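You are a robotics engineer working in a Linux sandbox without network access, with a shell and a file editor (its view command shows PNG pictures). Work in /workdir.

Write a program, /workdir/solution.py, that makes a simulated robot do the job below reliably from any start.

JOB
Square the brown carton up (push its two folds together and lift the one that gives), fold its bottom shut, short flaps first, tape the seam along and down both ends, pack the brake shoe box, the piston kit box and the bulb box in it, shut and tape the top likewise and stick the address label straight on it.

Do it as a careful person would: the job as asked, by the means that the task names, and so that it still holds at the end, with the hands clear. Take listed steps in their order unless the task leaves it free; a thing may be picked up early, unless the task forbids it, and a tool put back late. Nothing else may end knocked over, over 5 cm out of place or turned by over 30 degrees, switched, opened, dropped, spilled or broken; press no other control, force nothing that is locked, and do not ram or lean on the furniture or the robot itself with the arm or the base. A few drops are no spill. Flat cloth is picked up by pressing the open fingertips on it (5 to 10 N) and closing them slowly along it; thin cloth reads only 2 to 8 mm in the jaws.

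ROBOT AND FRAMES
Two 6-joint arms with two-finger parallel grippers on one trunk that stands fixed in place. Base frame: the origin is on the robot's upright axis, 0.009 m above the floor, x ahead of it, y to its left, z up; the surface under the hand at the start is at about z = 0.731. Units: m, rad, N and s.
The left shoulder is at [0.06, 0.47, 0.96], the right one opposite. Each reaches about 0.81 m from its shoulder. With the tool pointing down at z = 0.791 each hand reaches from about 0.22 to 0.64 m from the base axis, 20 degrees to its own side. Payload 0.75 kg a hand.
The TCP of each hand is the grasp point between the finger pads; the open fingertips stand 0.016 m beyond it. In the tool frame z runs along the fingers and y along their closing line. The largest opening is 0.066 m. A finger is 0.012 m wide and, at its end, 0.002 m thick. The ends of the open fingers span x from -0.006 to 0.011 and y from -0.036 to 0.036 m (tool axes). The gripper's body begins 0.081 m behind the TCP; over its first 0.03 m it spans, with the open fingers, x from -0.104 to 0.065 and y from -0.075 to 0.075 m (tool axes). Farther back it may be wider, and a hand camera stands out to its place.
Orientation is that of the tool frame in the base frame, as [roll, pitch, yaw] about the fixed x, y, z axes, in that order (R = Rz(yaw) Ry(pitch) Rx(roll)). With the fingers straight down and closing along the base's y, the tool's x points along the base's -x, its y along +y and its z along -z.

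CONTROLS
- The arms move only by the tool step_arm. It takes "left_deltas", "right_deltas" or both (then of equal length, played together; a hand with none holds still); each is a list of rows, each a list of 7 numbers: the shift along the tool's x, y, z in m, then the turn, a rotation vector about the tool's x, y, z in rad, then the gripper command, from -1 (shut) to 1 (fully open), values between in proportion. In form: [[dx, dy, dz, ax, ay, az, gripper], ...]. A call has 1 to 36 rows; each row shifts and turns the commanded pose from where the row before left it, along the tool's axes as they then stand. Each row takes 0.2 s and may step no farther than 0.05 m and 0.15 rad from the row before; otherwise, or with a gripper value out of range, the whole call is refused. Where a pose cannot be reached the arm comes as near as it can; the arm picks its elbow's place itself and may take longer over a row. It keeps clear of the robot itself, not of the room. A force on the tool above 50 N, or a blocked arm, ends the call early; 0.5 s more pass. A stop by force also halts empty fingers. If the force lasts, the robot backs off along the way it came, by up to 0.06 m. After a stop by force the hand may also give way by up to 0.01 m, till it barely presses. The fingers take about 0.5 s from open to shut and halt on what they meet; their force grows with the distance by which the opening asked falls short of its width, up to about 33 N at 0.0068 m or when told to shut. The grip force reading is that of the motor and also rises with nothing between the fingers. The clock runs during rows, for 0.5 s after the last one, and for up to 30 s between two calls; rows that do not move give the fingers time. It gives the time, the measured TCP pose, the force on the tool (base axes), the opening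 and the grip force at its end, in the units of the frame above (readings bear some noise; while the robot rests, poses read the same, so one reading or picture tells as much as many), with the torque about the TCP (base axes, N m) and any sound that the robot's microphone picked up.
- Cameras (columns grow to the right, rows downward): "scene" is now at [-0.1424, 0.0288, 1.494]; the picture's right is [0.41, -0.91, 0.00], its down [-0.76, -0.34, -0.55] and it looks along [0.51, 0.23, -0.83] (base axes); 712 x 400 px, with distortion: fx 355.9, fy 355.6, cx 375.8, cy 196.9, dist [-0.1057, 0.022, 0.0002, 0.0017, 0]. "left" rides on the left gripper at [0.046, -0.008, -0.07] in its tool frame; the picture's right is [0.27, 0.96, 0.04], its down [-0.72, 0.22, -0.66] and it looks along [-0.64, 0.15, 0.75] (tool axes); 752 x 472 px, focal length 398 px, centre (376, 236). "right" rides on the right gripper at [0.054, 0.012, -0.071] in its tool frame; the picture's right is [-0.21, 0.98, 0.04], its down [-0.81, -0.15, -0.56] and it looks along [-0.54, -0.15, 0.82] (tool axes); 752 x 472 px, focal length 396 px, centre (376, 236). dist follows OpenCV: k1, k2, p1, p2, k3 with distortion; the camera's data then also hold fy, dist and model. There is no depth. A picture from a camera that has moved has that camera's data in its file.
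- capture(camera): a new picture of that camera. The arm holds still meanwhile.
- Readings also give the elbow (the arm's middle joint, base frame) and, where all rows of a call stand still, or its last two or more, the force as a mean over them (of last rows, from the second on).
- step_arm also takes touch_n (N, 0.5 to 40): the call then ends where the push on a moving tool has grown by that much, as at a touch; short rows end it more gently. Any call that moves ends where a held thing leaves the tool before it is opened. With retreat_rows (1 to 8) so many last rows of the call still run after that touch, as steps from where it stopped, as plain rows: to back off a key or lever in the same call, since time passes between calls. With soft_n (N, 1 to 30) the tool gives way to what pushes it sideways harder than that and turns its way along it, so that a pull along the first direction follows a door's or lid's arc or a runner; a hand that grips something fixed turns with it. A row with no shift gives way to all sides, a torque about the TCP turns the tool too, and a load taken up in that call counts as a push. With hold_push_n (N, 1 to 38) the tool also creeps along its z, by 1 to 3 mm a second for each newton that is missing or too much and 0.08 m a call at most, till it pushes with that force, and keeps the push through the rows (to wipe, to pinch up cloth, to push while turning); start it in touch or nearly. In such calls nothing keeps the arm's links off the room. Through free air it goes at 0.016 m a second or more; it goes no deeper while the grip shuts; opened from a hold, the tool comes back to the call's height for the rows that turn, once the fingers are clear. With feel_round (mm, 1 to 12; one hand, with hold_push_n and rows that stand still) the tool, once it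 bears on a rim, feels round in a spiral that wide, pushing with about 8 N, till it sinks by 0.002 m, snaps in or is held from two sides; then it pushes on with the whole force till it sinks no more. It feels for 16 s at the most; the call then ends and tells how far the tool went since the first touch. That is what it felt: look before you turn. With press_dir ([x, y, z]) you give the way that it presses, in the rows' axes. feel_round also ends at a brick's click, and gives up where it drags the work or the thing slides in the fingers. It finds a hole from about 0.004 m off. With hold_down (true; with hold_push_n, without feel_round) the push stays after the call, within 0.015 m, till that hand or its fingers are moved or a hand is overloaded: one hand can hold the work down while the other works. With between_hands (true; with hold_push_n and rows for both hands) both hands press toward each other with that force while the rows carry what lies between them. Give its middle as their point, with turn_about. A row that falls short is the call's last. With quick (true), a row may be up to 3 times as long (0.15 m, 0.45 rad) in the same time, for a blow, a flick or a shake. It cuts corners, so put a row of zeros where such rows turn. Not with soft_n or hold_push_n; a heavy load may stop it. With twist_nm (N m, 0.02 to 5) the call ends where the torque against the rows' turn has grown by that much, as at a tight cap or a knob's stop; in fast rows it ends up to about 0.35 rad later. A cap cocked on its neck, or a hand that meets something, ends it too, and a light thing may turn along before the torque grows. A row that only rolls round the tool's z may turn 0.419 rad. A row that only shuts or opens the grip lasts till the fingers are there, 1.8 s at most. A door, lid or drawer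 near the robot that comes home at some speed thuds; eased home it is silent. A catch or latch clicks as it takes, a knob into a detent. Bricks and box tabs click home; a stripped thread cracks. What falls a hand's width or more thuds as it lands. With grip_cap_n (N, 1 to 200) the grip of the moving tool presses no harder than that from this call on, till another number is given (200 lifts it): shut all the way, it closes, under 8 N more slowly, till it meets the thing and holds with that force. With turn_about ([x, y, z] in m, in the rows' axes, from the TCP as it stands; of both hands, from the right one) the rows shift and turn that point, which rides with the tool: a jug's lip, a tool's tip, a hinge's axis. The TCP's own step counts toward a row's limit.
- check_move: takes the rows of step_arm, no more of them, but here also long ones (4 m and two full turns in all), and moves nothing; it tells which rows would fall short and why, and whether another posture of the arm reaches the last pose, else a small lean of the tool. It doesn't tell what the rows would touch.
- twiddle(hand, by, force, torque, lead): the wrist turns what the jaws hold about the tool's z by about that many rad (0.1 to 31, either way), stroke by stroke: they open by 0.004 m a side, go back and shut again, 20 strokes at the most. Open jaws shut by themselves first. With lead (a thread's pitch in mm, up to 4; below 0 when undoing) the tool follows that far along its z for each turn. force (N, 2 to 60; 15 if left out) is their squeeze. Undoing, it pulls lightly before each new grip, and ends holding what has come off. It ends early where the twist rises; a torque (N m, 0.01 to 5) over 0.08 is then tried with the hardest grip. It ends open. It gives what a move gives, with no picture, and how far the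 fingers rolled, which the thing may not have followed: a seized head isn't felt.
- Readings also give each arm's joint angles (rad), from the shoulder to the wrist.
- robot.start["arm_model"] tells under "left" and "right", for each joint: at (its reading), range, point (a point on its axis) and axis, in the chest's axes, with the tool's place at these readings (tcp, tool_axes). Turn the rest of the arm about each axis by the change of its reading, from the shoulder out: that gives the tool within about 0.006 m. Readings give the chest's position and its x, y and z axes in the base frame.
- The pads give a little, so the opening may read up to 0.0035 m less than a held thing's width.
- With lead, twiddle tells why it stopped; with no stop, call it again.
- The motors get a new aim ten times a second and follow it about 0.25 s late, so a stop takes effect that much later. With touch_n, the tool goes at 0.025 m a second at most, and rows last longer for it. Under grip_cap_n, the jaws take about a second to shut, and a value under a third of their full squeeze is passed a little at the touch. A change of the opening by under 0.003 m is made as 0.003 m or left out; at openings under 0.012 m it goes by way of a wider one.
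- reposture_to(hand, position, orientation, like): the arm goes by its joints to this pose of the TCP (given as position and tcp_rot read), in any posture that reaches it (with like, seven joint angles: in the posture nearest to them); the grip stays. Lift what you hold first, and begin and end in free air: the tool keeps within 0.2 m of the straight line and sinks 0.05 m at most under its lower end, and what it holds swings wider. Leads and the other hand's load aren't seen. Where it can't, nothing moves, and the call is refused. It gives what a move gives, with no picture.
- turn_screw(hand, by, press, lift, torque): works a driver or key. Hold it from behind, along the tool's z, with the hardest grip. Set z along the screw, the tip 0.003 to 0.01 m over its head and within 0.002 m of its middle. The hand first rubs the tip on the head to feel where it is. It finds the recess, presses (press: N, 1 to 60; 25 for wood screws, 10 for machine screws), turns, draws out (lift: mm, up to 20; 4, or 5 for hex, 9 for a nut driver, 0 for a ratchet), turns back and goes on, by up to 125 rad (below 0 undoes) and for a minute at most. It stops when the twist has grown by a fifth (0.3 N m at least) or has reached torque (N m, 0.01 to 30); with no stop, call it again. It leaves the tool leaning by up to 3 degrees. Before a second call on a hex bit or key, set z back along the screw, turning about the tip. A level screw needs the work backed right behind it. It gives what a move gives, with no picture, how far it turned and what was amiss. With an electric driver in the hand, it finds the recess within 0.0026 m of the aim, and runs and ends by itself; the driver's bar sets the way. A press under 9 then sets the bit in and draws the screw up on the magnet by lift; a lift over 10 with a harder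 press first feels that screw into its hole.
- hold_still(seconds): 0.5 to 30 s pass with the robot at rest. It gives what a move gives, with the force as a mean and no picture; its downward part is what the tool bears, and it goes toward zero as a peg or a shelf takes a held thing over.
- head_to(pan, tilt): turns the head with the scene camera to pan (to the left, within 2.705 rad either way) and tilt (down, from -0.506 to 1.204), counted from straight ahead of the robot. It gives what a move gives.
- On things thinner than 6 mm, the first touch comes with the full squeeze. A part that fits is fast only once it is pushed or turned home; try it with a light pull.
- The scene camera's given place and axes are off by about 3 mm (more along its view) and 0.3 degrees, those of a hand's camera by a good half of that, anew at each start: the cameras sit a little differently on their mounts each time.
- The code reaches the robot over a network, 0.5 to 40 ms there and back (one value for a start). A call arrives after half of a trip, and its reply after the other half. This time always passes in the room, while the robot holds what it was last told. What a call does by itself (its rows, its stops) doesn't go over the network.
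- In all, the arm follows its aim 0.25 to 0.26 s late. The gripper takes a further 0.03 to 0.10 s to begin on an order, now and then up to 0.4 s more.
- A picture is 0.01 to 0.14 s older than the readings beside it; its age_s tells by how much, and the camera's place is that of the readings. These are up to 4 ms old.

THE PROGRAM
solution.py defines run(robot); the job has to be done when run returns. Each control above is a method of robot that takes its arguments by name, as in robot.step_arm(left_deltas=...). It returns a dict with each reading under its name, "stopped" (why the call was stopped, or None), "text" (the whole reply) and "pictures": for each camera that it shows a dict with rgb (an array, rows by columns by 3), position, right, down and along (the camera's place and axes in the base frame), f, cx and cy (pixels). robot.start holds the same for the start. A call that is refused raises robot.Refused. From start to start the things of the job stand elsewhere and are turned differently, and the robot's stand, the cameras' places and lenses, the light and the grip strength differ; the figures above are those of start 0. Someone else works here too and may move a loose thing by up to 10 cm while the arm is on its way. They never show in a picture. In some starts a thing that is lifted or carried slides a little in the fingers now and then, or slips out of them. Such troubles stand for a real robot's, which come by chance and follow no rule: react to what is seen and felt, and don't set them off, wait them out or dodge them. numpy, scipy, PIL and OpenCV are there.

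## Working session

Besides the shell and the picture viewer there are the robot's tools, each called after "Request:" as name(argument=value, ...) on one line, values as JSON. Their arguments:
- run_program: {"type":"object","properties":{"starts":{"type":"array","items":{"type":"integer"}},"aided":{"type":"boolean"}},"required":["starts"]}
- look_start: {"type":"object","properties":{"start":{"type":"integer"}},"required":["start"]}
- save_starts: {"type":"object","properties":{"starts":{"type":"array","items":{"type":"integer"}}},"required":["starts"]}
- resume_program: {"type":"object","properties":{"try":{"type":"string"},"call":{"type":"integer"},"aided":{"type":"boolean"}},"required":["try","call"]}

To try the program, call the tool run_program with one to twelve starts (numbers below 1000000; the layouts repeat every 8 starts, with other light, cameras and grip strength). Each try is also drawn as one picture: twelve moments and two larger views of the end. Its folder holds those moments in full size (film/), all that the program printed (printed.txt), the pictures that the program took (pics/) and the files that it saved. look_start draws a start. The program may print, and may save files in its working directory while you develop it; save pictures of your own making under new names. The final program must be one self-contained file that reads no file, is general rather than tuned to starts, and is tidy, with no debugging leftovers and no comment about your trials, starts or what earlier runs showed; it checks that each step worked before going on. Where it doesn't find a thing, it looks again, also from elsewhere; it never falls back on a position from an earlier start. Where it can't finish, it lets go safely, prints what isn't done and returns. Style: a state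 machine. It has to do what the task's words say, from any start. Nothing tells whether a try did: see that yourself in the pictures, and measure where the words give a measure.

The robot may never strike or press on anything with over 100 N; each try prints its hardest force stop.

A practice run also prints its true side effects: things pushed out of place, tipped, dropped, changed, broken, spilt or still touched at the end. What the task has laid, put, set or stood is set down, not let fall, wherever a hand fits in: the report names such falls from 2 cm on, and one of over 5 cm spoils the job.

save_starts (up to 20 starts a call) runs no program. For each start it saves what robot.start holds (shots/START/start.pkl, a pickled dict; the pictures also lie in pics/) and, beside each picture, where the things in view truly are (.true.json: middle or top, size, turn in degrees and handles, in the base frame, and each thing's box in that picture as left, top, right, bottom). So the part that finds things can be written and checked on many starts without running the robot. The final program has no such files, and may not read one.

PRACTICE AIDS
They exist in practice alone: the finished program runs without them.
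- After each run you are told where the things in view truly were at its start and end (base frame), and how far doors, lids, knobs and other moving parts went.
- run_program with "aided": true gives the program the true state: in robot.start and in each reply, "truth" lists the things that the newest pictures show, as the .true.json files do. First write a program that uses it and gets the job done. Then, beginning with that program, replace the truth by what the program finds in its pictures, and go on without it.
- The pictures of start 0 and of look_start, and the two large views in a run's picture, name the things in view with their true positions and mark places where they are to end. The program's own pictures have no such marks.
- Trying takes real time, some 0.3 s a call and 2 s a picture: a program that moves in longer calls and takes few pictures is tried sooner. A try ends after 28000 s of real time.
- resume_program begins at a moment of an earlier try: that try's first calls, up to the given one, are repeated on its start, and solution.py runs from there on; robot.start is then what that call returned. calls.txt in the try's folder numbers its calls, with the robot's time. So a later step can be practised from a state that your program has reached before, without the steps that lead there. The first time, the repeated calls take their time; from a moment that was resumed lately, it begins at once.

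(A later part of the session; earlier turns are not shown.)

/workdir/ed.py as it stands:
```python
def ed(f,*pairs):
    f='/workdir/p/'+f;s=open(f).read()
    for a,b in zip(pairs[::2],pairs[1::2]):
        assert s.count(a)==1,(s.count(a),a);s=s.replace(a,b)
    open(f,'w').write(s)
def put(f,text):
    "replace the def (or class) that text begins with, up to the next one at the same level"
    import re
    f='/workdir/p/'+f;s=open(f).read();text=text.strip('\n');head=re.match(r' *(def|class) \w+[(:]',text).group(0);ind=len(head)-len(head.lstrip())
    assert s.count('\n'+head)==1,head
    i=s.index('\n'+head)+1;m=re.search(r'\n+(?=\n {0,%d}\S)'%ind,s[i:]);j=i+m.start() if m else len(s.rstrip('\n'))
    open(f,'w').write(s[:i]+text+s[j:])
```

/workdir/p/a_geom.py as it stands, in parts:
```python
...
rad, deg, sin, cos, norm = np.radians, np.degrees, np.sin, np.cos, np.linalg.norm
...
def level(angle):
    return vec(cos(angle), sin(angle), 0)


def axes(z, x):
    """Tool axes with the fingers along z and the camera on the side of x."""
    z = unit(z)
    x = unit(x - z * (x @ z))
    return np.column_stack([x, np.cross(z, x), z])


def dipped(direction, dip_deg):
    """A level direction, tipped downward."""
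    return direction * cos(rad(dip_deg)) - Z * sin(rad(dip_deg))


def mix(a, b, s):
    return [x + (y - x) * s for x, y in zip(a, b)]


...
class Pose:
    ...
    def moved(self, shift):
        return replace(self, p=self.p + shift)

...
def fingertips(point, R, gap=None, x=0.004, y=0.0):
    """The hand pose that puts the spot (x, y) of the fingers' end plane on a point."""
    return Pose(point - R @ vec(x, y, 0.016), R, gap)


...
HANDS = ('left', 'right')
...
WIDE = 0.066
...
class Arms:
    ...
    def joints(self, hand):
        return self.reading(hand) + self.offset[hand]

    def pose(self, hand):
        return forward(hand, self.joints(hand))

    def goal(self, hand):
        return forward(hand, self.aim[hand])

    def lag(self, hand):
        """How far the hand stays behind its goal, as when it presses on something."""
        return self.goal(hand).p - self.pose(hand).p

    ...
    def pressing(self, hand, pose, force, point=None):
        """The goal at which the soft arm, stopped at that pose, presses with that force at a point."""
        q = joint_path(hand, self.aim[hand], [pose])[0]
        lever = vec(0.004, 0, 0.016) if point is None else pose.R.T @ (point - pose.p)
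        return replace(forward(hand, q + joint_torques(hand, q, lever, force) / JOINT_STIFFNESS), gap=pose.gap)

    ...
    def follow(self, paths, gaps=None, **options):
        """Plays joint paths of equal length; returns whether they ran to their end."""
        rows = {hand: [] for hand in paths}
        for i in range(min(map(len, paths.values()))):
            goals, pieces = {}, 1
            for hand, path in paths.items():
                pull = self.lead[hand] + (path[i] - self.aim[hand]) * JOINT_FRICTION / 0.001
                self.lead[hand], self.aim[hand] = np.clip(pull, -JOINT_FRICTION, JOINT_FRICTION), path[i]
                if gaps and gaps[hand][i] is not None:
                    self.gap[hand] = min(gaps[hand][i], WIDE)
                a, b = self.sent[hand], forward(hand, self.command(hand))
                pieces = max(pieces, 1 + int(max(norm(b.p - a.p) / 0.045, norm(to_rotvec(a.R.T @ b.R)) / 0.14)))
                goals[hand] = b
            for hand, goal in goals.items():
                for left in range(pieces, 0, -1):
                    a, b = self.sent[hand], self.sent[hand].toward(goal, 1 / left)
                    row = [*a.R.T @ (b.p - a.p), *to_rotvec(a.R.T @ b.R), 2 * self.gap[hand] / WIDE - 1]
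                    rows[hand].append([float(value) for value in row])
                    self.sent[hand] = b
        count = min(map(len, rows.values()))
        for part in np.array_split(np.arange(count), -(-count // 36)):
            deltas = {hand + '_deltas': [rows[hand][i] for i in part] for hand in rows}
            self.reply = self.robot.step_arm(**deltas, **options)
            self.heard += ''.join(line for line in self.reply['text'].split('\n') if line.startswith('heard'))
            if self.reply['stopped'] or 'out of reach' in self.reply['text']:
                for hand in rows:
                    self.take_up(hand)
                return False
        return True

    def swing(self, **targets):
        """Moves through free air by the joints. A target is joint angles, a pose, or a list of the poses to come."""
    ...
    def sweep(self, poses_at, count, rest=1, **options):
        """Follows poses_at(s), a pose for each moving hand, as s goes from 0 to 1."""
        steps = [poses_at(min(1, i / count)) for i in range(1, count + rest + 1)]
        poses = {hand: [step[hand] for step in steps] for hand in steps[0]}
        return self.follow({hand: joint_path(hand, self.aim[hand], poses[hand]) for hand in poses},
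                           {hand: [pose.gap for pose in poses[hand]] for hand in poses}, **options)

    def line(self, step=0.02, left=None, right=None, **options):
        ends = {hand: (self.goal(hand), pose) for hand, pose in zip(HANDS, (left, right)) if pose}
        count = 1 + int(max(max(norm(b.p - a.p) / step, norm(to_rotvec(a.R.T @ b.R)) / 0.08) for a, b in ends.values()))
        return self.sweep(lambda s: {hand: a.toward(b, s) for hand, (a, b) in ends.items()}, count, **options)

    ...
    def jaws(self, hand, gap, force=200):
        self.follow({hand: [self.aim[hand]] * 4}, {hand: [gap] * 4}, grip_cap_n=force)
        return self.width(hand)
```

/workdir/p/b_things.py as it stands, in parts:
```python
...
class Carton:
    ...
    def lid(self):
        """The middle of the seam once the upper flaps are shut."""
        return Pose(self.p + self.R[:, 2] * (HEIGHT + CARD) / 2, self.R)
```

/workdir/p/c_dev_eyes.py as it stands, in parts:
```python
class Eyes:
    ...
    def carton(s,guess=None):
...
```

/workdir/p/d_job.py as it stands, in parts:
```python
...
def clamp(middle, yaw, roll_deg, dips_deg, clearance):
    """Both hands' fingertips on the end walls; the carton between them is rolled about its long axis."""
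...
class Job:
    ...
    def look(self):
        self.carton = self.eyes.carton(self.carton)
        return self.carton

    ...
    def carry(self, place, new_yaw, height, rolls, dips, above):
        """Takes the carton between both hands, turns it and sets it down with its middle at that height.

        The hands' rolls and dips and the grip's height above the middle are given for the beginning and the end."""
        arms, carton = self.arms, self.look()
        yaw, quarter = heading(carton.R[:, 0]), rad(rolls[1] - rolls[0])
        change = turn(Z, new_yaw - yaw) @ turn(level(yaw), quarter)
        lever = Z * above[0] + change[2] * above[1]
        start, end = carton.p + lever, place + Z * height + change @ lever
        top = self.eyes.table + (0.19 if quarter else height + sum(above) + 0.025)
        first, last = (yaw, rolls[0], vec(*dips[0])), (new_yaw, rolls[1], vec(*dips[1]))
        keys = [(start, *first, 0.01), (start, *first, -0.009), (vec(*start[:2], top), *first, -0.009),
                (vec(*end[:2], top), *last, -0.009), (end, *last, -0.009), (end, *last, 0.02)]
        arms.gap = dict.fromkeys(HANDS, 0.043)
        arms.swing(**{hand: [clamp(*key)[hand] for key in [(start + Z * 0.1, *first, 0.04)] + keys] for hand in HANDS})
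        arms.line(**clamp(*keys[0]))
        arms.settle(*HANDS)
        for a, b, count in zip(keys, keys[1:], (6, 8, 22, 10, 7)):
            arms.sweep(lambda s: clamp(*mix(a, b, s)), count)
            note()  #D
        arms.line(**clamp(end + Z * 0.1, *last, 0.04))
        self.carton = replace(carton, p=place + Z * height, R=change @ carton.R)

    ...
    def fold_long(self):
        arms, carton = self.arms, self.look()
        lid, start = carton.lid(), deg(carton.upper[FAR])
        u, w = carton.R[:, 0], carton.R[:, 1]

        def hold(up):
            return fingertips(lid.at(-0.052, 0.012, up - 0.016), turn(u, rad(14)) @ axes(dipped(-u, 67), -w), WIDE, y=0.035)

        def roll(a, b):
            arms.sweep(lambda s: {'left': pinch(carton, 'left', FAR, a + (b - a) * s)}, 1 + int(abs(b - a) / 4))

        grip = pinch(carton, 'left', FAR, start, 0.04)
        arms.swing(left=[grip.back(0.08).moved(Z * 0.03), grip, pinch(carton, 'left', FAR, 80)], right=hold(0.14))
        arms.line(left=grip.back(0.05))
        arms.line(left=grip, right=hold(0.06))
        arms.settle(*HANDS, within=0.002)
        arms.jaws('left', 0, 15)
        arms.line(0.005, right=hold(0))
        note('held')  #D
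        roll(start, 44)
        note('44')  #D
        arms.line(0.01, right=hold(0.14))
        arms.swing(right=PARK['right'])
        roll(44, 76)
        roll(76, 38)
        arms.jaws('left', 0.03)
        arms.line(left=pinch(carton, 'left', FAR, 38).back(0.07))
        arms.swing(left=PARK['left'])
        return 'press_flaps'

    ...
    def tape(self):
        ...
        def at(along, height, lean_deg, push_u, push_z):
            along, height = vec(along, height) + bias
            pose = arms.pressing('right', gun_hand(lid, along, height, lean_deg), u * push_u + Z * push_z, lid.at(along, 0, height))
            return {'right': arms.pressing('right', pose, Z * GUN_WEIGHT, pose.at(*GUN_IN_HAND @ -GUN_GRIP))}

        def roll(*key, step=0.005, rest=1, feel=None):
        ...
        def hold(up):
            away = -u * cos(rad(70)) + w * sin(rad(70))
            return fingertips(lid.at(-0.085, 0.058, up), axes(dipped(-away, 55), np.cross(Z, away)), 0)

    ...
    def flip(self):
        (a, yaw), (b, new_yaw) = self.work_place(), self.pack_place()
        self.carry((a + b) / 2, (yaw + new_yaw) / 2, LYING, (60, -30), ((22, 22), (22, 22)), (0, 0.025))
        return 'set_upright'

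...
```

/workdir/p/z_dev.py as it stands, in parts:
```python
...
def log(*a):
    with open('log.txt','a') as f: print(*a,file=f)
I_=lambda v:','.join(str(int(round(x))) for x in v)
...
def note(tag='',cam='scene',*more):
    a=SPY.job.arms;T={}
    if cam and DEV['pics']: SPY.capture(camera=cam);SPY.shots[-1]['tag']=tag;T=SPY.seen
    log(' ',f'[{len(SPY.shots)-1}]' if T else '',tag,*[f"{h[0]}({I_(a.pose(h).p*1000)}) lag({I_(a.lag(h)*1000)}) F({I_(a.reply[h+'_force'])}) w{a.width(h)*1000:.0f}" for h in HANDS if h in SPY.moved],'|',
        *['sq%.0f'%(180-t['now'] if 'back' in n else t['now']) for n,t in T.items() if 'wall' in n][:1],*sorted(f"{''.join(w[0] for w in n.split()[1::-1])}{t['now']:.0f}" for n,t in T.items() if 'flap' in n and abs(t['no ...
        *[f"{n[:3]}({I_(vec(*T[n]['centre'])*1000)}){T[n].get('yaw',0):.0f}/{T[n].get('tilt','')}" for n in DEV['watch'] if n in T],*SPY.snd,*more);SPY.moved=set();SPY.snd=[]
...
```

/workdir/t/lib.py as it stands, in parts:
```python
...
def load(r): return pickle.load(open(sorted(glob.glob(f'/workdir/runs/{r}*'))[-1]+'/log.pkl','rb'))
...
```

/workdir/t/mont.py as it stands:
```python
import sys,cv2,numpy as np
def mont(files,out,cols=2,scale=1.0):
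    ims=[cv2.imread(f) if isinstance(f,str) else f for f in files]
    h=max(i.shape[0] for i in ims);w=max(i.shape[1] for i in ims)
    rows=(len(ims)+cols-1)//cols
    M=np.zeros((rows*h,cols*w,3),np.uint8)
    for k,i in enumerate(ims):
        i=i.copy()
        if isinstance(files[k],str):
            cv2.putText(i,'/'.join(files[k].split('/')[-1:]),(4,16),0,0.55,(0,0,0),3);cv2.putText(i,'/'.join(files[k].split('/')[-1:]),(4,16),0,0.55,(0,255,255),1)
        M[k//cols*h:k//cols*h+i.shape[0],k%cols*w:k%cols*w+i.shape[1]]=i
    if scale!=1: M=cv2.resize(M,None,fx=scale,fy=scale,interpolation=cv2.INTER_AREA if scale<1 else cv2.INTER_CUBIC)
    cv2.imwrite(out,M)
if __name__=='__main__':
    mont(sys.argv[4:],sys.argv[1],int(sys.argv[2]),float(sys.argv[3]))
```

```bash
cd /workdir && cat > LD <<'E'
#!/usr/bin/env python3
# log with unchanged tokens dropped. LD [run] [-p keep positions]
import sys,glob,re
a=[x for x in sys.argv[1:] if x[0]!='-']
run=sorted(glob.glob('/workdir/runs/'+(a[0] if a else '')+'*'))[-1];last={}
for l in open(run+'/log.txt'):
    l=l.rstrip()
    if '|' in l:
        h,t=l.split('|',1);out=[]
        if '-p' not in sys.argv: h=re.sub(r' F\([^)]*\)','',re.sub(r' ([lr])\([^)]*\) lag',r' \1',h))
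        for w in t.split():
            m=re.match(r'(sq|[bt][lrfb]|[a-z]{3}\()(.*)',w)
            if m and re.search(r'\d',w):
                v=[int(x) for x in re.findall(r'-?\d+',w)];o=last.get(m.group(1))
                if o and len(o)==len(v) and max(abs(x-y) for x,y in zip(o,v))<=1: continue
                last[m.group(1)]=v
            out.append(w)
        l=h+'| '+' '.join(out)
    print(l[:260])
E
chmod +x LD; ./LD
```

```text
== 0 flip call 174 t=280
  [0] look | sq88 bb90 bf90 bl90 br90 bro(323,-129,859)-61/90 bra(302,265,755)-77/0 pis(388,317,757)-77/0 bul(465,276,753)-92/0
  [1]  l(2,-4,0) w42 r(-12,10,0) w43 | br90 bro(328,-133,860)-60/90 bra(302,265,755)-77/0
  [2]  l(-4,-7,8) w42 r(-11,12,0) w43 | br90 bro(329,-132,920)-62/90 bra(302,265,755)-77/0
  [3]  l(1,0,-1) w43 r(-2,1,-5) w43 | br90 bro(251,-126,859)-71/90 bra(302,265,755)-77/0
  STOP 191 stopped in row 11 (right hand): the force on the tool passed its limit at 50 N (the readings are from after the stop); the commanded pose is now the measured one
  [4]  l(0,0,-1) w43 r(0,-1,0) w42 | br90 tb8 bro(275,-117,875)-71/97 bra(302,265,755)-77/0
  STOP 195 stopped in row 5 (right hand): the force on the tool passed its limit at 50 N (the readings are from after the stop); the commanded pose is now the measured one
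  [5]  l(1,1,0) w43 r(-1,0,0) w43 | br90 bro(275,-117,874)-71/96 bra(302,265,755)-77/0
== 1 set_upright call 199 t=316
  [6] look l(1,-1,1) w43 r(1,-1,2) w43 | br90 tb6 bro(301,-53,859)-96/90 bra(302,265,755)-77/0
  [7]  l(-11,-9,2) w42 r(-8,10,0) w42 | br90 tf-6 bro(309,-55,859)-96/90 bra(302,265,755)-77/0
  [8]  l(-13,-10,9) w43 r(-6,8,5) w43 | br90 bro(309,-53,889)-98/91 bra(302,265,755)-77/0
  [9]  l(-1,-2,1) w43 r(0,2,-1) w43 | br90 bro(183,-33,854)-90/88 bra(302,265,755)-77/0
  [10]  l(-1,-2,0) w43 r(-2,1,-1) w43 | br90 bro(183,-33,854)-90/88 bra(302,265,755)-77/0
  [11]  l(0,-1,4) w43 r(0,1,3) w43 | br90 bro(183,-33,854)-90/88 bra(302,265,755)-77/0
== 2 pick_box call 220 t=353
({hand: [self.aim[hand] + (end - self.aim[hand]) * s for s in shares] for hand, end in ends.items()})
    ~~~~~~~~~~~^^^^^^^^^^^^^^^^^^^^^^^^^^^^^^^^^^^^^^^^^^^^^^^^^^^^^^^^^^^^^^^^^^^^^^^^^^^^^^^^^^^^^^^^^^^^^^^^^^^^^
  File "solution.py", line 242, in follow
    self.reply = self.robot.step_arm(**deltas, **options)
                 ~~~~~~~~~~~~~~~~~~~^^^^^^^^^^^^^^^^^^^^^
  File "solution.py", line 740, in f
    r=getattr(s.r,name)(**k);s.n+=1
           ~~~~~~~~~~~~^^
Refused: 1.2727272727272725 is not a number from -1 to 1
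```

```bash
cd /workdir && PYTHONPATH=. python3 - <<'E'
from ed import *
ed('a_geom.py',"self.gap[hand] = min(gaps[hand][i], WIDE)","self.gap[hand] = gaps[hand][i]","2 * self.gap[hand] / WIDE - 1]","min(1, 2 * self.gap[hand] / WIDE - 1)]")
ed('d_job.py',"""            arms.sweep(lambda s: clamp(*mix(a, b, s)), count)
            note()  #D
""","""            if count == 22:  #D
                for k in range(6): arms.sweep(lambda s: clamp(*mix(a, b, (k + s) / 6)), 4); note('', 'scene', *[I_(deg(arms.joints(h))) for h in HANDS])  #D
                continue  #D
            arms.sweep(lambda s: clamp(*mix(a, b, s)), count)
            note()  #D
""")
E
./mk2 -r 066 -i 7 -n 1
```

```text
resume 066_start3 call 174 flip
```

Request:
resume_program(try="066_start3", call=174, aided=true)

```text
start 3: the program ran to its end; ended at 318 s after 33 calls; force stops 2, the hardest at 50 N; side effects: none; picture: runs/069_start3/film.png
truly, at the start (base frame, m): brown carton middle [0.428, 0.043, 0.735], turned -87.0 degrees; brake shoe box middle [0.302, 0.265, 0.755], turned -77.0 degrees; brown carton inside top [0.383, 0.041, 0.811], turned -87.0 degrees; piston kit box middle [0.388, 0.317, 0.757], turned -77.0 degrees; bulb box middle [0.465, 0.276, 0.753], turned -92.0 degrees; address label middle [0.573, 0.283, 0.808], turned -82.0 degrees; label feeder middle [0.598, 0.287, 0.77], turned -82.0 degrees; brown carton left bottom flap middle [0.341, 0.074, 0.741], turned to 0.0 degrees (shut 90.0, open 0.0); brown carton front bottom flap middle [0.339, 0.038, 0.735], turned to 0.0 degrees (shut 90.0, open 0.0); brown carton back bottom flap middle [0.348, -0.111, 0.744], turned to 0.0 degrees (shut 90.0, open 0.0); brown carton left wall middle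 [0.426, 0.078, 0.741], turned to 2.0 degrees (shut 90.0, open 0.0); brown carton back wall middle [0.436, -0.106, 0.744], turned to 178.0 degrees (shut 90.0, open 0.0); brown carton left top flap middle [0.511, 0.083, 0.741], turned to 0.0 degrees (shut 90.0, open 0.0); brown carton front top flap middle [0.517, 0.048, 0.735], turned to 0.0 degrees (shut 90.0, open 0.0); brown carton back top flap middle [0.525, -0.101, 0.744], turned to 0.0 degrees (shut 90.0, open 0.0)
truly, at the end (base frame, m): brown carton middle [0.282, -0.124, 0.859], turned -67.0 degrees; brake shoe box middle [0.302, 0.265, 0.755], turned -77.0 degrees; brown carton inside top [0.353, -0.094, 0.904], turned -67.0 degrees; piston kit box middle [0.388, 0.317, 0.757], turned -77.0 degrees; bulb box middle [0.465, 0.276, 0.753], turned -92.0 degrees; address label middle [0.573, 0.283, 0.808], turned -82.0 degrees; brown carton right bottom flap middle [0.384, -0.164, 0.906], turned to 90.0 degrees (shut 90.0, open 0.0); brown carton right wall middle [0.398, -0.199, 0.859], turned to 87.4 degrees (shut 90.0, open 0.0); brown carton left wall middle [0.31, 0.006, 0.859], turned to 87.4 degrees (shut 90.0, open 0.0); brown carton left bottom flap middle [0.324, -0.029, 0.906], turned to 90.0 degrees (shut 90.0, open 0.0); brown carton back bottom flap middle [0.391, -0.084, 0.91], turned to 90.3 degrees (shut 90.0, open 0.0); brown carton front bottom flap middle [0.317, -0.109, 0.91], turned to 90.2 degrees (shut 90.0, open 0.0); brown carton back wall middle [0.426, -0.069, 0.859], turned to 92.6 degrees (shut 90.0, open 0.0); brown carton left top flap middle [0.31, 0.006, 0.774], turned to -0.0 degrees (shut 90.0, open 0.0); brown carton back top flap middle [0.423, -0.071, 0.771], turned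 to 5.3 degrees (shut 90.0, open 0.0); brown carton front top flap middle [0.281, -0.124, 0.771], turned to -1.5 degrees (shut 90.0, open 0.0)
truly, parts that move: brown carton left bottom flap turns from 90 (shut) to 0 (open) degrees: 0 at the start, 0 to 90 on the way, 90 at the end; brown carton front bottom flap turns from 90 (shut) to 0 (open) degrees: 0 at the start, 0 to 90.3 on the way, 90.2 at the end; brown carton back bottom flap turns from 90 (shut) to 0 (open) degrees: 0 at the start, 0 to 90.3 on the way, 90.3 at the end; brown carton left wall turns from 90 (shut) to 0 (open) degrees: 2 at the start, 2 to 87.5 on the way, 87.4 at the end; brown carton back wall turns from 90 (shut) to 0 (open) degrees: 178 at the start, 92.5 to 178 on the way, 92.6 at the end; brown carton left top flap turns from 90 (shut) to 0 (open) degrees: 0 at the start, 0 to 0 on the way, -0 at the end; brown carton front top flap turns from 90 (shut) to 0 (open) degrees: 0 at the start, -1.5 to 1.4 on the way, -1.5 at the end; brown carton back top flap turns from 90 (shut) to 0 (open) degrees: 0 at the start, 0 to 15.1 on the way, 5.3 at the end
```

```bash
cd /workdir && sed -i 's/(sq|\[bt\]\[lrfb\]|\[a-z\]{3}\\()/([a-z]{3}\\(|sq|[bt][lrfb])/' LD; ./LD -p | head -12; python3 t/v.py -i=2:8 -n 3 -c 250,70,260,190 -s 2.2
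```

```text
== 0 flip call 174 t=280
  [0] look | sq88 bb90 bf90 bl90 br90 bro(323,-129,859)-61/90
  [1]  l(302,-2,864) lag(2,-4,0) F(-14,28,11) w42 r(433,-227,861) lag(-12,11,2) F(15,-11,-6) w43 | bro(329,-134,859)-60/90
  [2]  l(308,0,919) lag(-4,-5,9) F(-4,7,-7) w42 r(432,-229,922) lag(-11,13,6) F(12,-12,-6) w43 | bro(331,-133,917)-61/90
  [3]  l(313,9,923) lag(-1,-4,7) F(-3,1,-7) w42 r(430,-223,924) lag(-11,13,5) F(6,-12,-6) w43 | bro(332,-124,930)-63/105 69,21,122,34,-41,-67 8,28,108,-101,-79,-2
  [4]  l(321,19,925) lag(0,-2,6) F(-1,1,-6) w43 r(427,-216,927) lag(-9,12,5) F(4,-11,-5) w43 | bro(303,-129,862)-64/91 63,18,124,14,-32,-42 10,27,106,-105,-78,16
  [5]  l(331,30,926) lag(-1,-3,7) F(-3,8,-7) w43 r(425,-211,929) lag(-7,13,3) F(-5,-12,1) w43 | bro(299,-119,872)-68/95 56,16,124,-13,-28,-8 11,27,104,-108,-78,34
  [6]  l(341,37,932) lag(-1,0,0) F(-6,5,1) w43 r(417,-193,932) lag(0,1,1) F(-10,-3,1) w43 | bro(285,-111,859)-72/90 49,16,122,-41,-31,28 14,29,100,-111,-80,52
  [7]  l(350,46,933) lag(0,0,-1) F(-5,4,2) w43 r(417,-186,932) lag(-1,1,0) F(-9,-2,2) w43 | 43,18,120,-61,-40,56 15,31,97,-111,-83,68
  [8]  l(359,56,932) lag(0,0,-1) F(-7,5,2) w43 r(419,-181,936) lag(-4,3,-5) F(-5,-4,5) w43 | 38,21,116,-73,-49,76 15,33,94,-110,-86,83
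  STOP 199 stopped in row 10 (right hand): the force on the tool passed its limit at 50 N (the readings are from after the stop); the commanded pose is now the measured one
  [9]  l(359,56,859) lag(0,0,0) F(2,0,-2) w43 r(440,-176,931) lag(0,0,-1) F(0,0,2) w42 | tb13 bro(305,-104,865)-72/93
```

View /workdir/t/a.png

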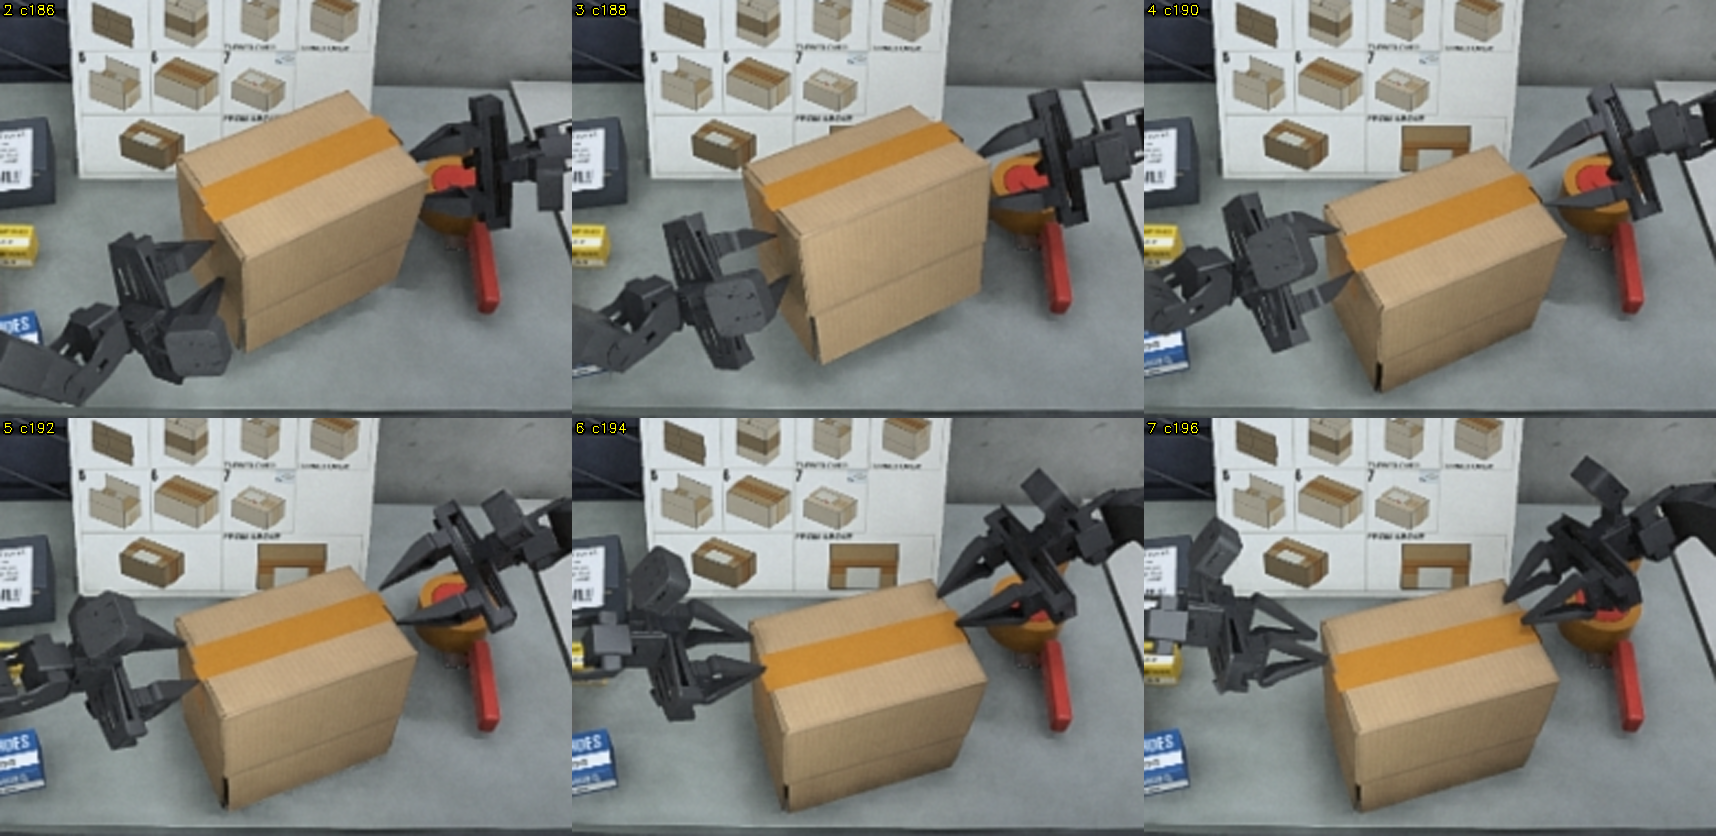

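```bash
cd /workdir && cat > p/y_dev_exp.py <<'E'
def exp(self):
    arms = self.arms; k = 1
    for kind, tilts in (('+y', (0, 14, 18, 21, 24, 28, 35, 45)), ('x', (15, 22, 28, 35, 45)), ('-y', (14, 17, 20, 28, 40))):
        for i, t in enumerate(tilts):
            if i == 0: carton = self.look()
            u = carton.R[:, 0]; d = level(rad(50))
            R = axes(dipped(d, 90 - t), {'+y': -d, '-y': d, 'x': np.cross(Z, d)}[kind])
            P = fingertips(carton.lid().at(0, -0.035, 0), R, 0, x={'+y': -0.004, '-y': 0.01, 'x': 0.004}[kind])
            if i == 0: arms.swing(right=P.moved(Z * 0.08))
            arms.line(right=P.moved(Z * 0.012))
            arms.line(0.005, right=arms.pressing('right', P, -Z * 6), rest=2)
            p0 = arms.pose('right').p
            arms.line(0.003, right=arms.pressing('right', P.moved(u * 0.015 * k), -Z * 6), rest=2)
            p1 = arms.pose('right').p; lag = arms.lag('right')
            arms.line(0.01, right=arms.pose('right').moved(Z * 0.012))
            old = carton; carton = self.look()
            log('R', kind, t, 'hand', I_([(p1 - p0) @ u * 1000 * k]), 'carton', I_([(carton.p - old.p) @ u * 1000 * k]), 'lag', I_(lag * 1000), 'dz', I_([(p0 - P.p)[2] * 1e4]))
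            k = -k
        arms.line(right=arms.goal('right').moved(Z * 0.08))
    return 'done'
Job.exp = exp
E
./mk2 -r 066 -i 7 -state exp
```

```text
resume 066_start3 call 174 flip
```

Request:
resume_program(try="066_start3", call=174, aided=true)

```text
start 3: the program ran to its end; ended at 417 s after 114 calls; force stops 0; side effects: none; picture: runs/070_start3/film.png
truly, at the start (base frame, m): brown carton middle [0.428, 0.043, 0.735], turned -87.0 degrees; brake shoe box middle [0.302, 0.265, 0.755], turned -77.0 degrees; brown carton inside top [0.383, 0.041, 0.811], turned -87.0 degrees; piston kit box middle [0.388, 0.317, 0.757], turned -77.0 degrees; bulb box middle [0.465, 0.276, 0.753], turned -92.0 degrees; address label middle [0.573, 0.283, 0.808], turned -82.0 degrees; label feeder middle [0.598, 0.287, 0.77], turned -82.0 degrees; brown carton left bottom flap middle [0.341, 0.074, 0.741], turned to 0.0 degrees (shut 90.0, open 0.0); brown carton front bottom flap middle [0.339, 0.038, 0.735], turned to 0.0 degrees (shut 90.0, open 0.0); brown carton back bottom flap middle [0.348, -0.111, 0.744], turned to 0.0 degrees (shut 90.0, open 0.0); brown carton left wall middle [0.426, 0.078, 0.741], turned to 2.0 degrees (shut 90.0, open 0.0); brown carton back wall middle [0.436, -0.106, 0.744], turned to 178.0 degrees (shut 90.0, open 0.0); brown carton left top flap middle [0.511, 0.083, 0.741], turned to 0.0 degrees (shut 90.0, open 0.0); brown carton front top flap middle [0.517, 0.048, 0.735], turned to 0.0 degrees (shut 90.0, open 0.0); brown carton back top flap middle [0.525, -0.101, 0.744], turned to 0.0 degrees (shut 90.0, open 0.0)
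truly, at the end (base frame, m): brown carton middle [0.32, -0.127, 0.859], turned -61.0 degrees; brake shoe box middle [0.302, 0.265, 0.755], turned -77.0 degrees; brown carton inside top [0.387, -0.09, 0.904], turned -61.0 degrees; piston kit box middle [0.388, 0.317, 0.757], turned -77.0 degrees; bulb box middle [0.465, 0.276, 0.753], turned -92.0 degrees; address label middle [0.573, 0.283, 0.808], turned -82.0 degrees; brown carton front bottom flap middle [0.353, -0.108, 0.91], turned to 90.2 degrees (shut 90.0, open 0.0); brown carton left bottom flap middle [0.351, -0.029, 0.906], turned to 89.9 degrees (shut 90.0, open 0.0); brown carton back bottom flap middle [0.424, -0.077, 0.91], turned to 90.2 degrees (shut 90.0, open 0.0); brown carton right bottom flap middle [0.426, -0.156, 0.906], turned to 89.9 degrees (shut 90.0, open 0.0); brown carton left wall middle [0.334, 0.005, 0.859], turned to 87.4 degrees (shut 90.0, open 0.0); brown carton right wall middle [0.443, -0.19, 0.859], turned to 87.4 degrees (shut 90.0, open 0.0); brown carton back wall middle [0.457, -0.058, 0.859], turned to 92.6 degrees (shut 90.0, open 0.0); brown carton front top flap middle [0.32, -0.127, 0.771], turned to -0.4 degrees (shut 90.0, open 0.0); brown carton left top flap middle [0.334, 0.005, 0.774], turned to 0.0 degrees (shut 90.0, open 0.0); brown carton back top flap middle [0.457, -0.058, 0.771], turned to 1.1 degrees (shut 90.0, open 0.0)
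truly, parts that move: brown carton left bottom flap turns from 90 (shut) to 0 (open) degrees: 0 at the start, 0 to 90 on the way, 89.9 at the end; brown carton front bottom flap turns from 90 (shut) to 0 (open) degrees: 0 at the start, 0 to 90.3 on the way, 90.2 at the end; brown carton back bottom flap turns from 90 (shut) to 0 (open) degrees: 0 at the start, 0 to 90.3 on the way, 90.2 at the end; brown carton left wall turns from 90 (shut) to 0 (open) degrees: 2 at the start, 2 to 87.5 on the way, 87.4 at the end; brown carton back wall turns from 90 (shut) to 0 (open) degrees: 178 at the start, 92.5 to 178 on the way, 92.6 at the end; brown carton left top flap turns from 90 (shut) to 0 (open) degrees: 0 at the start, 0 to 0 on the way, 0 at the end; brown carton front top flap turns from 90 (shut) to 0 (open) degrees: 0 at the start, -4.7 to 0.9 on the way, -0.4 at the end; brown carton back top flap turns from 90 (shut) to 0 (open) degrees: 0 at the start, 0 to 2.8 on the way, 1.1 at the end
```

```bash
cd /workdir && ./L | grep -v look
```

```text
== 0 exp call 174 t=280
R +y 0 hand 7 carton 0 lag 5,-7,-9 dz -1
R +y 14 hand 5 carton 0 lag -8,7,-11 dz 20
R +y 18 hand 6 carton 0 lag 4,-8,-12 dz 17
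R +y 21 hand 6 carton 1 lag -8,6,-13 dz 30
R +y 24 hand 6 carton 1 lag 3,-7,-13 dz 34
R +y 28 hand 7 carton 1 lag -9,5,-15 dz 37
R +y 35 hand 5 carton 0 lag 3,-9,-15 dz 46
R +y 45 hand 13 carton 0 lag -4,-3,-15 dz 59
R x 15 hand 7 carton 0 lag 4,-7,-9 dz -20
R x 22 hand 8 carton 0 lag -7,5,-10 dz -17
R x 28 hand 8 carton -1 lag 3,-5,-10 dz -17
R x 35 hand 8 carton 0 lag -6,3,-10 dz -19
R x 45 hand 13 carton 0 lag 0,0,-5 dz -22
  note 248 ['right hand out of reach, approached as far as the arm can: row 17 (row 17: joint 6 at its end (1 is at the shoulder); short by 0.001 m and 0.087 rad)']
  note 250 ['right hand out of reach, approached as far as the arm can: row 1 (row 1: joint 6 at its end (1 is at the shoulder); short by 0.009 m and 0.035 rad)']
  note 252 ['right hand out of reach, approached as far as the arm can: row 4 (row 4: joint 6 at its end (1 is at the shoulder); short by 0.005 m and 0.017 rad)']
  note 254 ['right hand out of reach, approached as far as the arm can: row 8 (row 8: joint 6 at its end (1 is at the shoulder); short by 0.003 m and 0.017 rad)']
R -y 14 hand 6 carton 0 lag -1,1,0 dz 624
  note 258 ['right hand out of reach, approached as far as the arm can: row 1 (row 1: joint 6 at its end (1 is at the shoulder); short by 0.009 m and 0.017 rad)']
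  note 260 ['right hand out of reach, approached as far as the arm can: row 3 (row 3: joint 6 at its end (1 is at the shoulder); short by 0.005 m and 0.017 rad)']
  note 262 ['right hand out of reach, approached as far as the arm can: row 4 (row 4: joint 6 at its end (1 is at the shoulder); short by 0.003 m and 0.017 rad)']
R -y 17 hand 2 carton 0 lag 0,0,0 dz 421
  note 266 ['right hand out of reach, approached as far as the arm can: row 1 (row 1: joint 6 at its end (1 is at the shoulder); short by 0.012 m and 0.035 rad)']
  note 268 ['right hand out of reach, approached as far as the arm can: row 3 (row 3: joint 6 at its end (1 is at the shoulder); short by 0.005 m and 0.017 rad)']
  note 270 ['right hand out of reach, approached as far as the arm can: row 6 (row 6: joint 6 at its end (1 is at the shoulder); short by 0.003 m and 0.017 rad)']
R -y 20 hand 7 carton 0 lag 0,-1,0 dz 303
  note 274 ['right hand out of reach, approached as far as the arm can: row 2 (row 2: joint 6 at its end (1 is at the shoulder); short by 0.009 m and 0.07 rad)']
  note 276 ['right hand out of reach, approached as far as the arm can: row 3 (row 3: joint 6 at its end (1 is at the shoulder); short by 0.006 m and 0.017 rad)']
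  note 278 ['right hand out of reach, approached as far as the arm can: row 3 (row 3: joint 6 at its end (1 is at the shoulder); short by 0.004 m and 0.017 rad)']
R -y 28 hand 2 carton 0 lag 0,0,-1 dz 159
  note 282 ['right hand out of reach, approached as far as the arm can: row 4 (row 4: joint 6 at its end (1 is at the shoulder); short by 0.006 m and 0.07 rad)']
R -y 40 hand 6 carton 0 lag -8,2,-16 dz 47
== 1 done call 288 t=417
```

```bash
cd /workdir && rm p/y_dev_exp.py
sed -i 's/((22, 22), (22, 22))/((12, 12), (12, 12))/' p/d_job.py && ./mk2 -r 066 -i 7 -n 2
```

```text
resume 066_start3 call 174 flip
```

Request:
resume_program(try="066_start3", call=174, aided=true)

```text
start 3: the program ran to its end; ended at 357 s after 60 calls; force stops 0; side effects: none; picture: runs/071_start3/film.png
truly, at the start (base frame, m): brown carton middle [0.428, 0.043, 0.735], turned -87.0 degrees; brake shoe box middle [0.302, 0.265, 0.755], turned -77.0 degrees; brown carton inside top [0.383, 0.041, 0.811], turned -87.0 degrees; piston kit box middle [0.388, 0.317, 0.757], turned -77.0 degrees; bulb box middle [0.465, 0.276, 0.753], turned -92.0 degrees; address label middle [0.573, 0.283, 0.808], turned -82.0 degrees; label feeder middle [0.598, 0.287, 0.77], turned -82.0 degrees; brown carton left bottom flap middle [0.341, 0.074, 0.741], turned to 0.0 degrees (shut 90.0, open 0.0); brown carton front bottom flap middle [0.339, 0.038, 0.735], turned to 0.0 degrees (shut 90.0, open 0.0); brown carton back bottom flap middle [0.348, -0.111, 0.744], turned to 0.0 degrees (shut 90.0, open 0.0); brown carton left wall middle [0.426, 0.078, 0.741], turned to 2.0 degrees (shut 90.0, open 0.0); brown carton back wall middle [0.436, -0.106, 0.744], turned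 to 178.0 degrees (shut 90.0, open 0.0); brown carton left top flap middle [0.511, 0.083, 0.741], turned to 0.0 degrees (shut 90.0, open 0.0); brown carton front top flap middle [0.517, 0.048, 0.735], turned to 0.0 degrees (shut 90.0, open 0.0); brown carton back top flap middle [0.525, -0.101, 0.744], turned to 0.0 degrees (shut 90.0, open 0.0)
truly, at the end (base frame, m): brown carton middle [0.448, -0.034, 0.785], turned -92.0 degrees; brake shoe box middle [0.302, 0.265, 0.755], turned -77.0 degrees; piston kit box middle [0.388, 0.317, 0.757], turned -77.0 degrees; bulb box middle [0.465, 0.276, 0.753], turned -92.0 degrees; address label middle [0.573, 0.283, 0.808], turned -82.0 degrees; brown carton right top flap middle [0.367, -0.146, 0.87], turned to 0.0 degrees (shut 90.0, open 0.0); brown carton left top flap middle [0.375, 0.078, 0.87], turned to 0.0 degrees (shut 90.0, open 0.0); brown carton right wall middle [0.367, -0.146, 0.785], turned to 87.5 degrees (shut 90.0, open 0.0); brown carton back top flap middle [0.295, -0.034, 0.874], turned to 1.3 degrees (shut 90.0, open 0.0); red tape gun middle [0.513, -0.352, 0.762], turned -6.0 degrees; brown carton front top flap middle [0.448, -0.034, 0.874], turned to 0.6 degrees (shut 90.0, open 0.0); brown carton left wall middle [0.375, 0.078, 0.785], turned to 87.5 degrees (shut 90.0, open 0.0)
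truly, parts that move: brown carton left bottom flap turns from 90 (shut) to 0 (open) degrees: 0 at the start, 0 to 90 on the way, 89.9 at the end; brown carton front bottom flap turns from 90 (shut) to 0 (open) degrees: 0 at the start, 0 to 90.3 on the way, 90.2 at the end; brown carton back bottom flap turns from 90 (shut) to 0 (open) degrees: 0 at the start, 0 to 90.3 on the way, 90.2 at the end; brown carton left wall turns from 90 (shut) to 0 (open) degrees: 2 at the start, 2 to 87.5 on the way, 87.5 at the end; brown carton back wall turns from 90 (shut) to 0 (open) degrees: 178 at the start, 92.5 to 178 on the way, 92.5 at the end; brown carton left top flap turns from 90 (shut) to 0 (open) degrees: 0 at the start, 0 to 0 on the way, 0 at the end; brown carton front top flap turns from 90 (shut) to 0 (open) degrees: 0 at the start, 0 to 0.7 on the way, 0.6 at the end; brown carton back top flap turns from 90 (shut) to 0 (open) degrees: 0 at the start, 0 to 1.3 on the way, 1.3 at the end
```

```bash
cd /workdir && ./LD | cut -c1-120
```

```text
== 0 flip call 174 t=280
  [0] look | sq88 bb90 bf90 bl90 br90 bro(323,-129,859)-61/90
  [1]  l(2,-3,-1) w42 r(-11,11,1) w43 | bro(328,-134,859)-60/90
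  [2]  l(-1,-3,7) w42 r(-12,13,5) w43 | bro(330,-135,918)-61/90
  [3]  l(0,-3,5) w42 r(-11,13,5) w43 | bro(332,-125,930)-63/105 65,23,125,14,-50,-53 8,35,101,-102,-89,-2
  [4]  l(-1,-2,7) w42 r(-10,14,5) w43 | bro(337,-114,941)-66/120 60,22,126,0,-46,-31 8,34,101,-103,-87,14
  [5]  l(-1,-2,8) w43 r(-10,15,6) w43 | bro(346,-102,950)-68/135 54,21,126,-16,-45,-7 9,33,101,-103,-86,30
  [6]  l(0,-3,7) w43 r(-9,14,4) w43 | bro(357,-90,958)-71/150 49,21,126,-31,-47,17 10,33,101,-103,-86,46
  [7]  l(-1,-4,4) w43 r(-9,13,3) w43 | bro(370,-78,964)-74/165 43,22,124,-45,-50,39 11,34,100,-103,-86,61
  [8]  l(-3,-4,2) w43 r(-9,14,2) w43 | bro(384,-68,967)-77/179 38,24,121,-55,-56,59 12,34,100,-102,-86,76
  [9]  l(-1,-4,-3) w44 r(-10,12,-7) w42 | bro(383,-65,888)-77/180
  [10]  l(-1,2,0) w43 r(-1,0,1) w43 | 
== 1 set_upright call 204 t=317
  [11] look l(0,2,-2) w43 r(-2,0,4) w43 | 
  [12]  l(-8,-10,1) w43 r(-5,9,1) w42 | bro(390,-66,888)-78/180
  [13]  l(-11,-9,4) w43 r(-8,11,8) w43 | bro(394,-69,967)-78/179
  [14]  l(-7,-8,5) w43 r(-7,11,8) w43 | bro(409,-61,959)-80/165 47,22,129,-27,-54,-32 12,27,120,-86,-77,-12
  [15]  l(-6,-9,5) w43 r(-8,9,8) w43 | bro(424,-53,949)-82/150 41,22,126,-41,-53,-10 14,26,119,-87,-74,5
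  [16]  l(-6,-9,4) w43 r(-7,9,8) w43 | 37,22,123,-54,-54,13 15,26,118,-88,-73,22
  [17]  l(-6,-8,5) w43 r(-6,9,5) w43 | bro(444,-44,923)-87/120 33,25,118,-66,-57,34 15,26,116,-89,-73,39
  [18]  l(-5,-9,4) w43 r(-6,8,3) w43 | bro(449,-38,910)-89/105 29,27,113,-75,-62,54 16,27,114,-89,-74,55
  [19]  l(-5,-9,2) w43 r(-5,8,4) w43 | bro(449,-33,896)-92/90 26,31,107,-81,-68,72 17,28,113,-88,-74,69
  [20]  l(-6,-10,-4) w44 r(-4,5,-7) w43 | bro(449,-33,785)-92/90
  [21]  l(1,1,2) w43 r(1,-1,0) w43 | 
== 2 pick_box call 234 t=357
```

```bash
cd /workdir
sed -i '/count == 22:  #D/,+2d' p/d_job.py && ./mk2 -r 071 -i 2 -stop fold_short -w 'brown carton,brake shoe box,piston kit box,bulb box'
```

```text
resume 071_start3 call 234 pick_box
```

Request:
resume_program(try="071_start3", call=234, aided=true)

```text
start 3: the program ran to its end; ended at 493 s after 84 calls; force stops 0; side effects: pa shoes broken; pa piston broken; pa bulb broken; picture: runs/072_start3/film.png
truly, at the start (base frame, m): brown carton middle [0.428, 0.043, 0.735], turned -87.0 degrees; brake shoe box middle [0.302, 0.265, 0.755], turned -77.0 degrees; brown carton inside top [0.383, 0.041, 0.811], turned -87.0 degrees; piston kit box middle [0.388, 0.317, 0.757], turned -77.0 degrees; bulb box middle [0.465, 0.276, 0.753], turned -92.0 degrees; address label middle [0.573, 0.283, 0.808], turned -82.0 degrees; label feeder middle [0.598, 0.287, 0.77], turned -82.0 degrees; brown carton left bottom flap middle [0.341, 0.074, 0.741], turned to 0.0 degrees (shut 90.0, open 0.0); brown carton front bottom flap middle [0.339, 0.038, 0.735], turned to 0.0 degrees (shut 90.0, open 0.0); brown carton back bottom flap middle [0.348, -0.111, 0.744], turned to 0.0 degrees (shut 90.0,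 open 0.0); brown carton left wall middle [0.426, 0.078, 0.741], turned to 2.0 degrees (shut 90.0, open 0.0); brown carton back wall middle [0.436, -0.106, 0.744], turned to 178.0 degrees (shut 90.0, open 0.0); brown carton left top flap middle [0.511, 0.083, 0.741], turned to 0.0 degrees (shut 90.0, open 0.0); brown carton front top flap middle [0.517, 0.048, 0.735], turned to 0.0 degrees (shut 90.0, open 0.0); brown carton back top flap middle [0.525, -0.101, 0.744], turned to 0.0 degrees (shut 90.0, open 0.0)
truly, at the end (base frame, m): brown carton middle [0.462, -0.057, 0.785], turned -64.0 degrees; brake shoe box middle [0.426, -0.157, 0.763], turned 28.0 degrees; piston kit box middle [0.384, -0.023, 0.764], turned 24.0 degrees; bulb box middle [0.414, -0.086, 0.757], turned 27.0 degrees; address label middle [0.573, 0.283, 0.808], turned -82.0 degrees; brown carton right top flap middle [0.445, -0.194, 0.87], turned to 0.0 degrees (shut 90.0, open 0.0); brown carton left top flap middle [0.345, 0.006, 0.87], turned to 0.0 degrees (shut 90.0, open 0.0); brown carton right wall middle [0.444, -0.195, 0.785], turned to 87.5 degrees (shut 90.0, open 0.0); brown carton left wall middle [0.345, 0.006, 0.785], turned to 87.5 degrees (shut 90.0, open 0.0); brown carton back top flap middle [0.327, -0.131, 0.874], turned to -1.4 degrees (shut 90.0, open 0.0); brown carton front top flap middle [0.462, -0.058, 0.874], turned to 0.6 degrees (shut 90.0, open 0.0); brown carton right bottom flap middle [0.426, -0.161, 0.738], turned to 89.8 degrees (shut 90.0, open 0.0); red tape gun middle [0.513, -0.352, 0.762], turned -6.0 degrees; brown carton back wall middle [0.328, -0.131, 0.785], turned to 92.5 degrees (shut 90.0, open 0.0); brown carton front bottom flap middle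 [0.428, -0.074, 0.735], turned to 90.1 degrees (shut 90.0, open 0.0); carton leaflet middle [0.701, -0.019, 0.866], turned -90.0 degrees
truly, parts that move: brown carton left bottom flap turns from 90 (shut) to 0 (open) degrees: 0 at the start, 0 to 90 on the way, 89.8 at the end; brown carton front bottom flap turns from 90 (shut) to 0 (open) degrees: 0 at the start, 0 to 90.3 on the way, 90.1 at the end; brown carton back bottom flap turns from 90 (shut) to 0 (open) degrees: 0 at the start, 0 to 90.3 on the way, 90.1 at the end; brown carton left wall turns from 90 (shut) to 0 (open) degrees: 2 at the start, 2 to 87.5 on the way, 87.5 at the end; brown carton back wall turns from 90 (shut) to 0 (open) degrees: 178 at the start, 92.5 to 178 on the way, 92.5 at the end; brown carton left top flap turns from 90 (shut) to 0 (open) degrees: 0 at the start, 0 to 0 on the way, 0 at the end; brown carton front top flap turns from 90 (shut) to 0 (open) degrees: 0 at the start, 0 to 0.7 on the way, 0.6 at the end; brown carton back top flap turns from 90 (shut) to 0 (open) degrees: 0 at the start, -2.2 to 1.3 on the way, -1.4 at the end
```

```bash
cd /workdir && ./LD | cut -c1-160
```

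```text
== 0 pick_box call 234 t=357
  [0] above l(0,0,0) w66 | sq88 bro(448,-34,785)-92/90 bra(302,265,755)-77/0 pis(388,317,757)-77/0 bul(465,276,753)-92/0
  [1] grip l(0,1,0) w54 | crack
  [2] lifted l(4,-1,3) w51 | bra(298,265,804)-77/0
== 1 place_box call 243 t=371
  [3] look l(3,-2,1) w51 | bra(297,266,975)-77/0
  [4] over l(1,-1,0) w51 | bra(368,-35,978)-2/11
  [5] in l(0,-1,-3) w51 | bra(368,-93,813)-1/18
  [6] down l(0,-1,-1) w51 | bra(367,-94,771)-2/18
  [7] open l(1,0,-1) w66 | bra(367,-97,763)-4/0
  [8] out l(0,-1,3) w66 | bra(366,-94,763)-2/0
== 2 pick_box call 254 t=388
  [9] above l(0,0,1) w66 | 
  [10] grip l(-1,1,2) w54 | crack
  [11] lifted l(1,1,4) w51 | pis(385,316,805)-77/0
== 3 place_box call 264 t=405
  [12] look l(1,1,3) w51 | pis(384,316,977)-77/0
  [13] over l(0,1,-1) w51 | pis(389,-37,982)-3/12
  [14] in l(0,1,-3) w51 | tb-2 pis(394,24,817)-3/17
  [15] down l(0,1,-2) w51 | bro(446,-33,785)-92/90 pis(393,25,776)-3/18
  [16] open l(-1,1,-2) w66 | pis(393,29,764)-2/0
  [17] out l(-2,0,2) w66 | 
== 4 pick_box call 276 t=422
  [18] above l(0,0,0) w57 | 
  [19] grip l(1,2,-2) w34 | bul(462,276,753)-92/0 crack
  [20] lifted l(4,2,3) w32 | bul(459,276,799)-92/1
== 5 place_box call 286 t=440
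  [21] look l(3,1,3) w32 | bul(459,277,969)-92/1
  [22] over l(0,-1,1) w32 | bul(385,-36,972)-1/12
  [23] in l(-1,-1,-1) w32 | bul(387,-33,797)-1/1
  [24] down l(-1,0,-2) w32 | bul(388,-35,760)-1/1
  [25] open l(-2,1,-3) w51 | bra(365,-103,763)-1/0 bul(388,-35,757)-1/0
  [26] out l(0,-1,6) w51 | bro(443,-33,785)-93/90 bra(363,-102,763)-1/0 pis(392,36,764)-5/0
== 6 shift call 298 t=458
  [27] look l(1,-2,-3) w51 r(2,2,-1) w43 | 
  [28]  l(-7,-8,0) w43 r(1,8,2) w43 | bro(446,-34,785)-94/90 bra(364,-102,763)-3/0 pis(397,35,764)-6/0 bul(390,-34,757)-3/0
  [29]  l(-7,-9,9) w43 r(2,7,10) w43 | bro(440,-34,785)-94/81 bul(380,-33,766)-3/9
  [30]  l(-3,-7,10) w43 r(-5,13,3) w43 | bro(462,-60,788)-65/81 bra(422,-160,779)26/9 pis(382,-25,773)23/9 bul(409,-90,769)26/9
  [31]  l(5,2,-7) w42 r(-7,21,0) w44 | bro(460,-62,785)-62/90 bra(426,-163,763)29/0 pis(381,-29,764)26/0 bul(412,-92,757)29/0
  [32]  l(0,1,2) w43 r(1,2,-1) w43 | bro(462,-57,785)-64/90 bra(426,-157,763)28/0 pis(384,-23,764)24/0 bul(414,-86,757)27/0
== 7 fold_short call 318 t=493
```

```bash
cd /workdir
python3 - <<'E'
import pickle
s,t=pickle.load(open('runs/072_start3/saves.pkl','rb'))
for n,st,a,r in t[2:8]: print(n,r['time_s'],r['left_gripper_width'],r['left_gripper_force'])
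E
sed -i "s/        arms.jaws('left', 0, 15)\n        note('grip')/X/" p/d_job.py; PYTHONPATH=. python3 - <<'E'
from ed import *
ed('d_job.py',"        arms.jaws('left', 0, 15)\n        note('grip')","        arms.jaws('left', 0, (7.5, 5, 10)[len(self.packed)])\n        note('grip')",
"axes(dipped(-away, 55), np.cross(Z, away))","axes(dipped(-away, 55), np.cross(Z, away))")
E
./mk2 -r 071 -i 2 -stop label -w 'brown carton,brake shoe box,piston kit box,bulb box'; python3 t/dry2.py
```

```text
238 364.8 0.0657 0.0
239 366.5 0.0537 13.7
241 368.7 0.051 13.3
243 371.3 0.051 12.7
245 375.7 0.051 13.1
247 379.3 0.051 13.2
resume 071_start3 call 234 pick_box
press_flaps call 352 right limit/jump 4 [ 55.   3. 133.  33.  -0.  76.] 0.311
press_flaps call 357 right limit/jump 1 [ 53.   7. 128.  -5.   4. 112.] 0.286
dry ok 442
```

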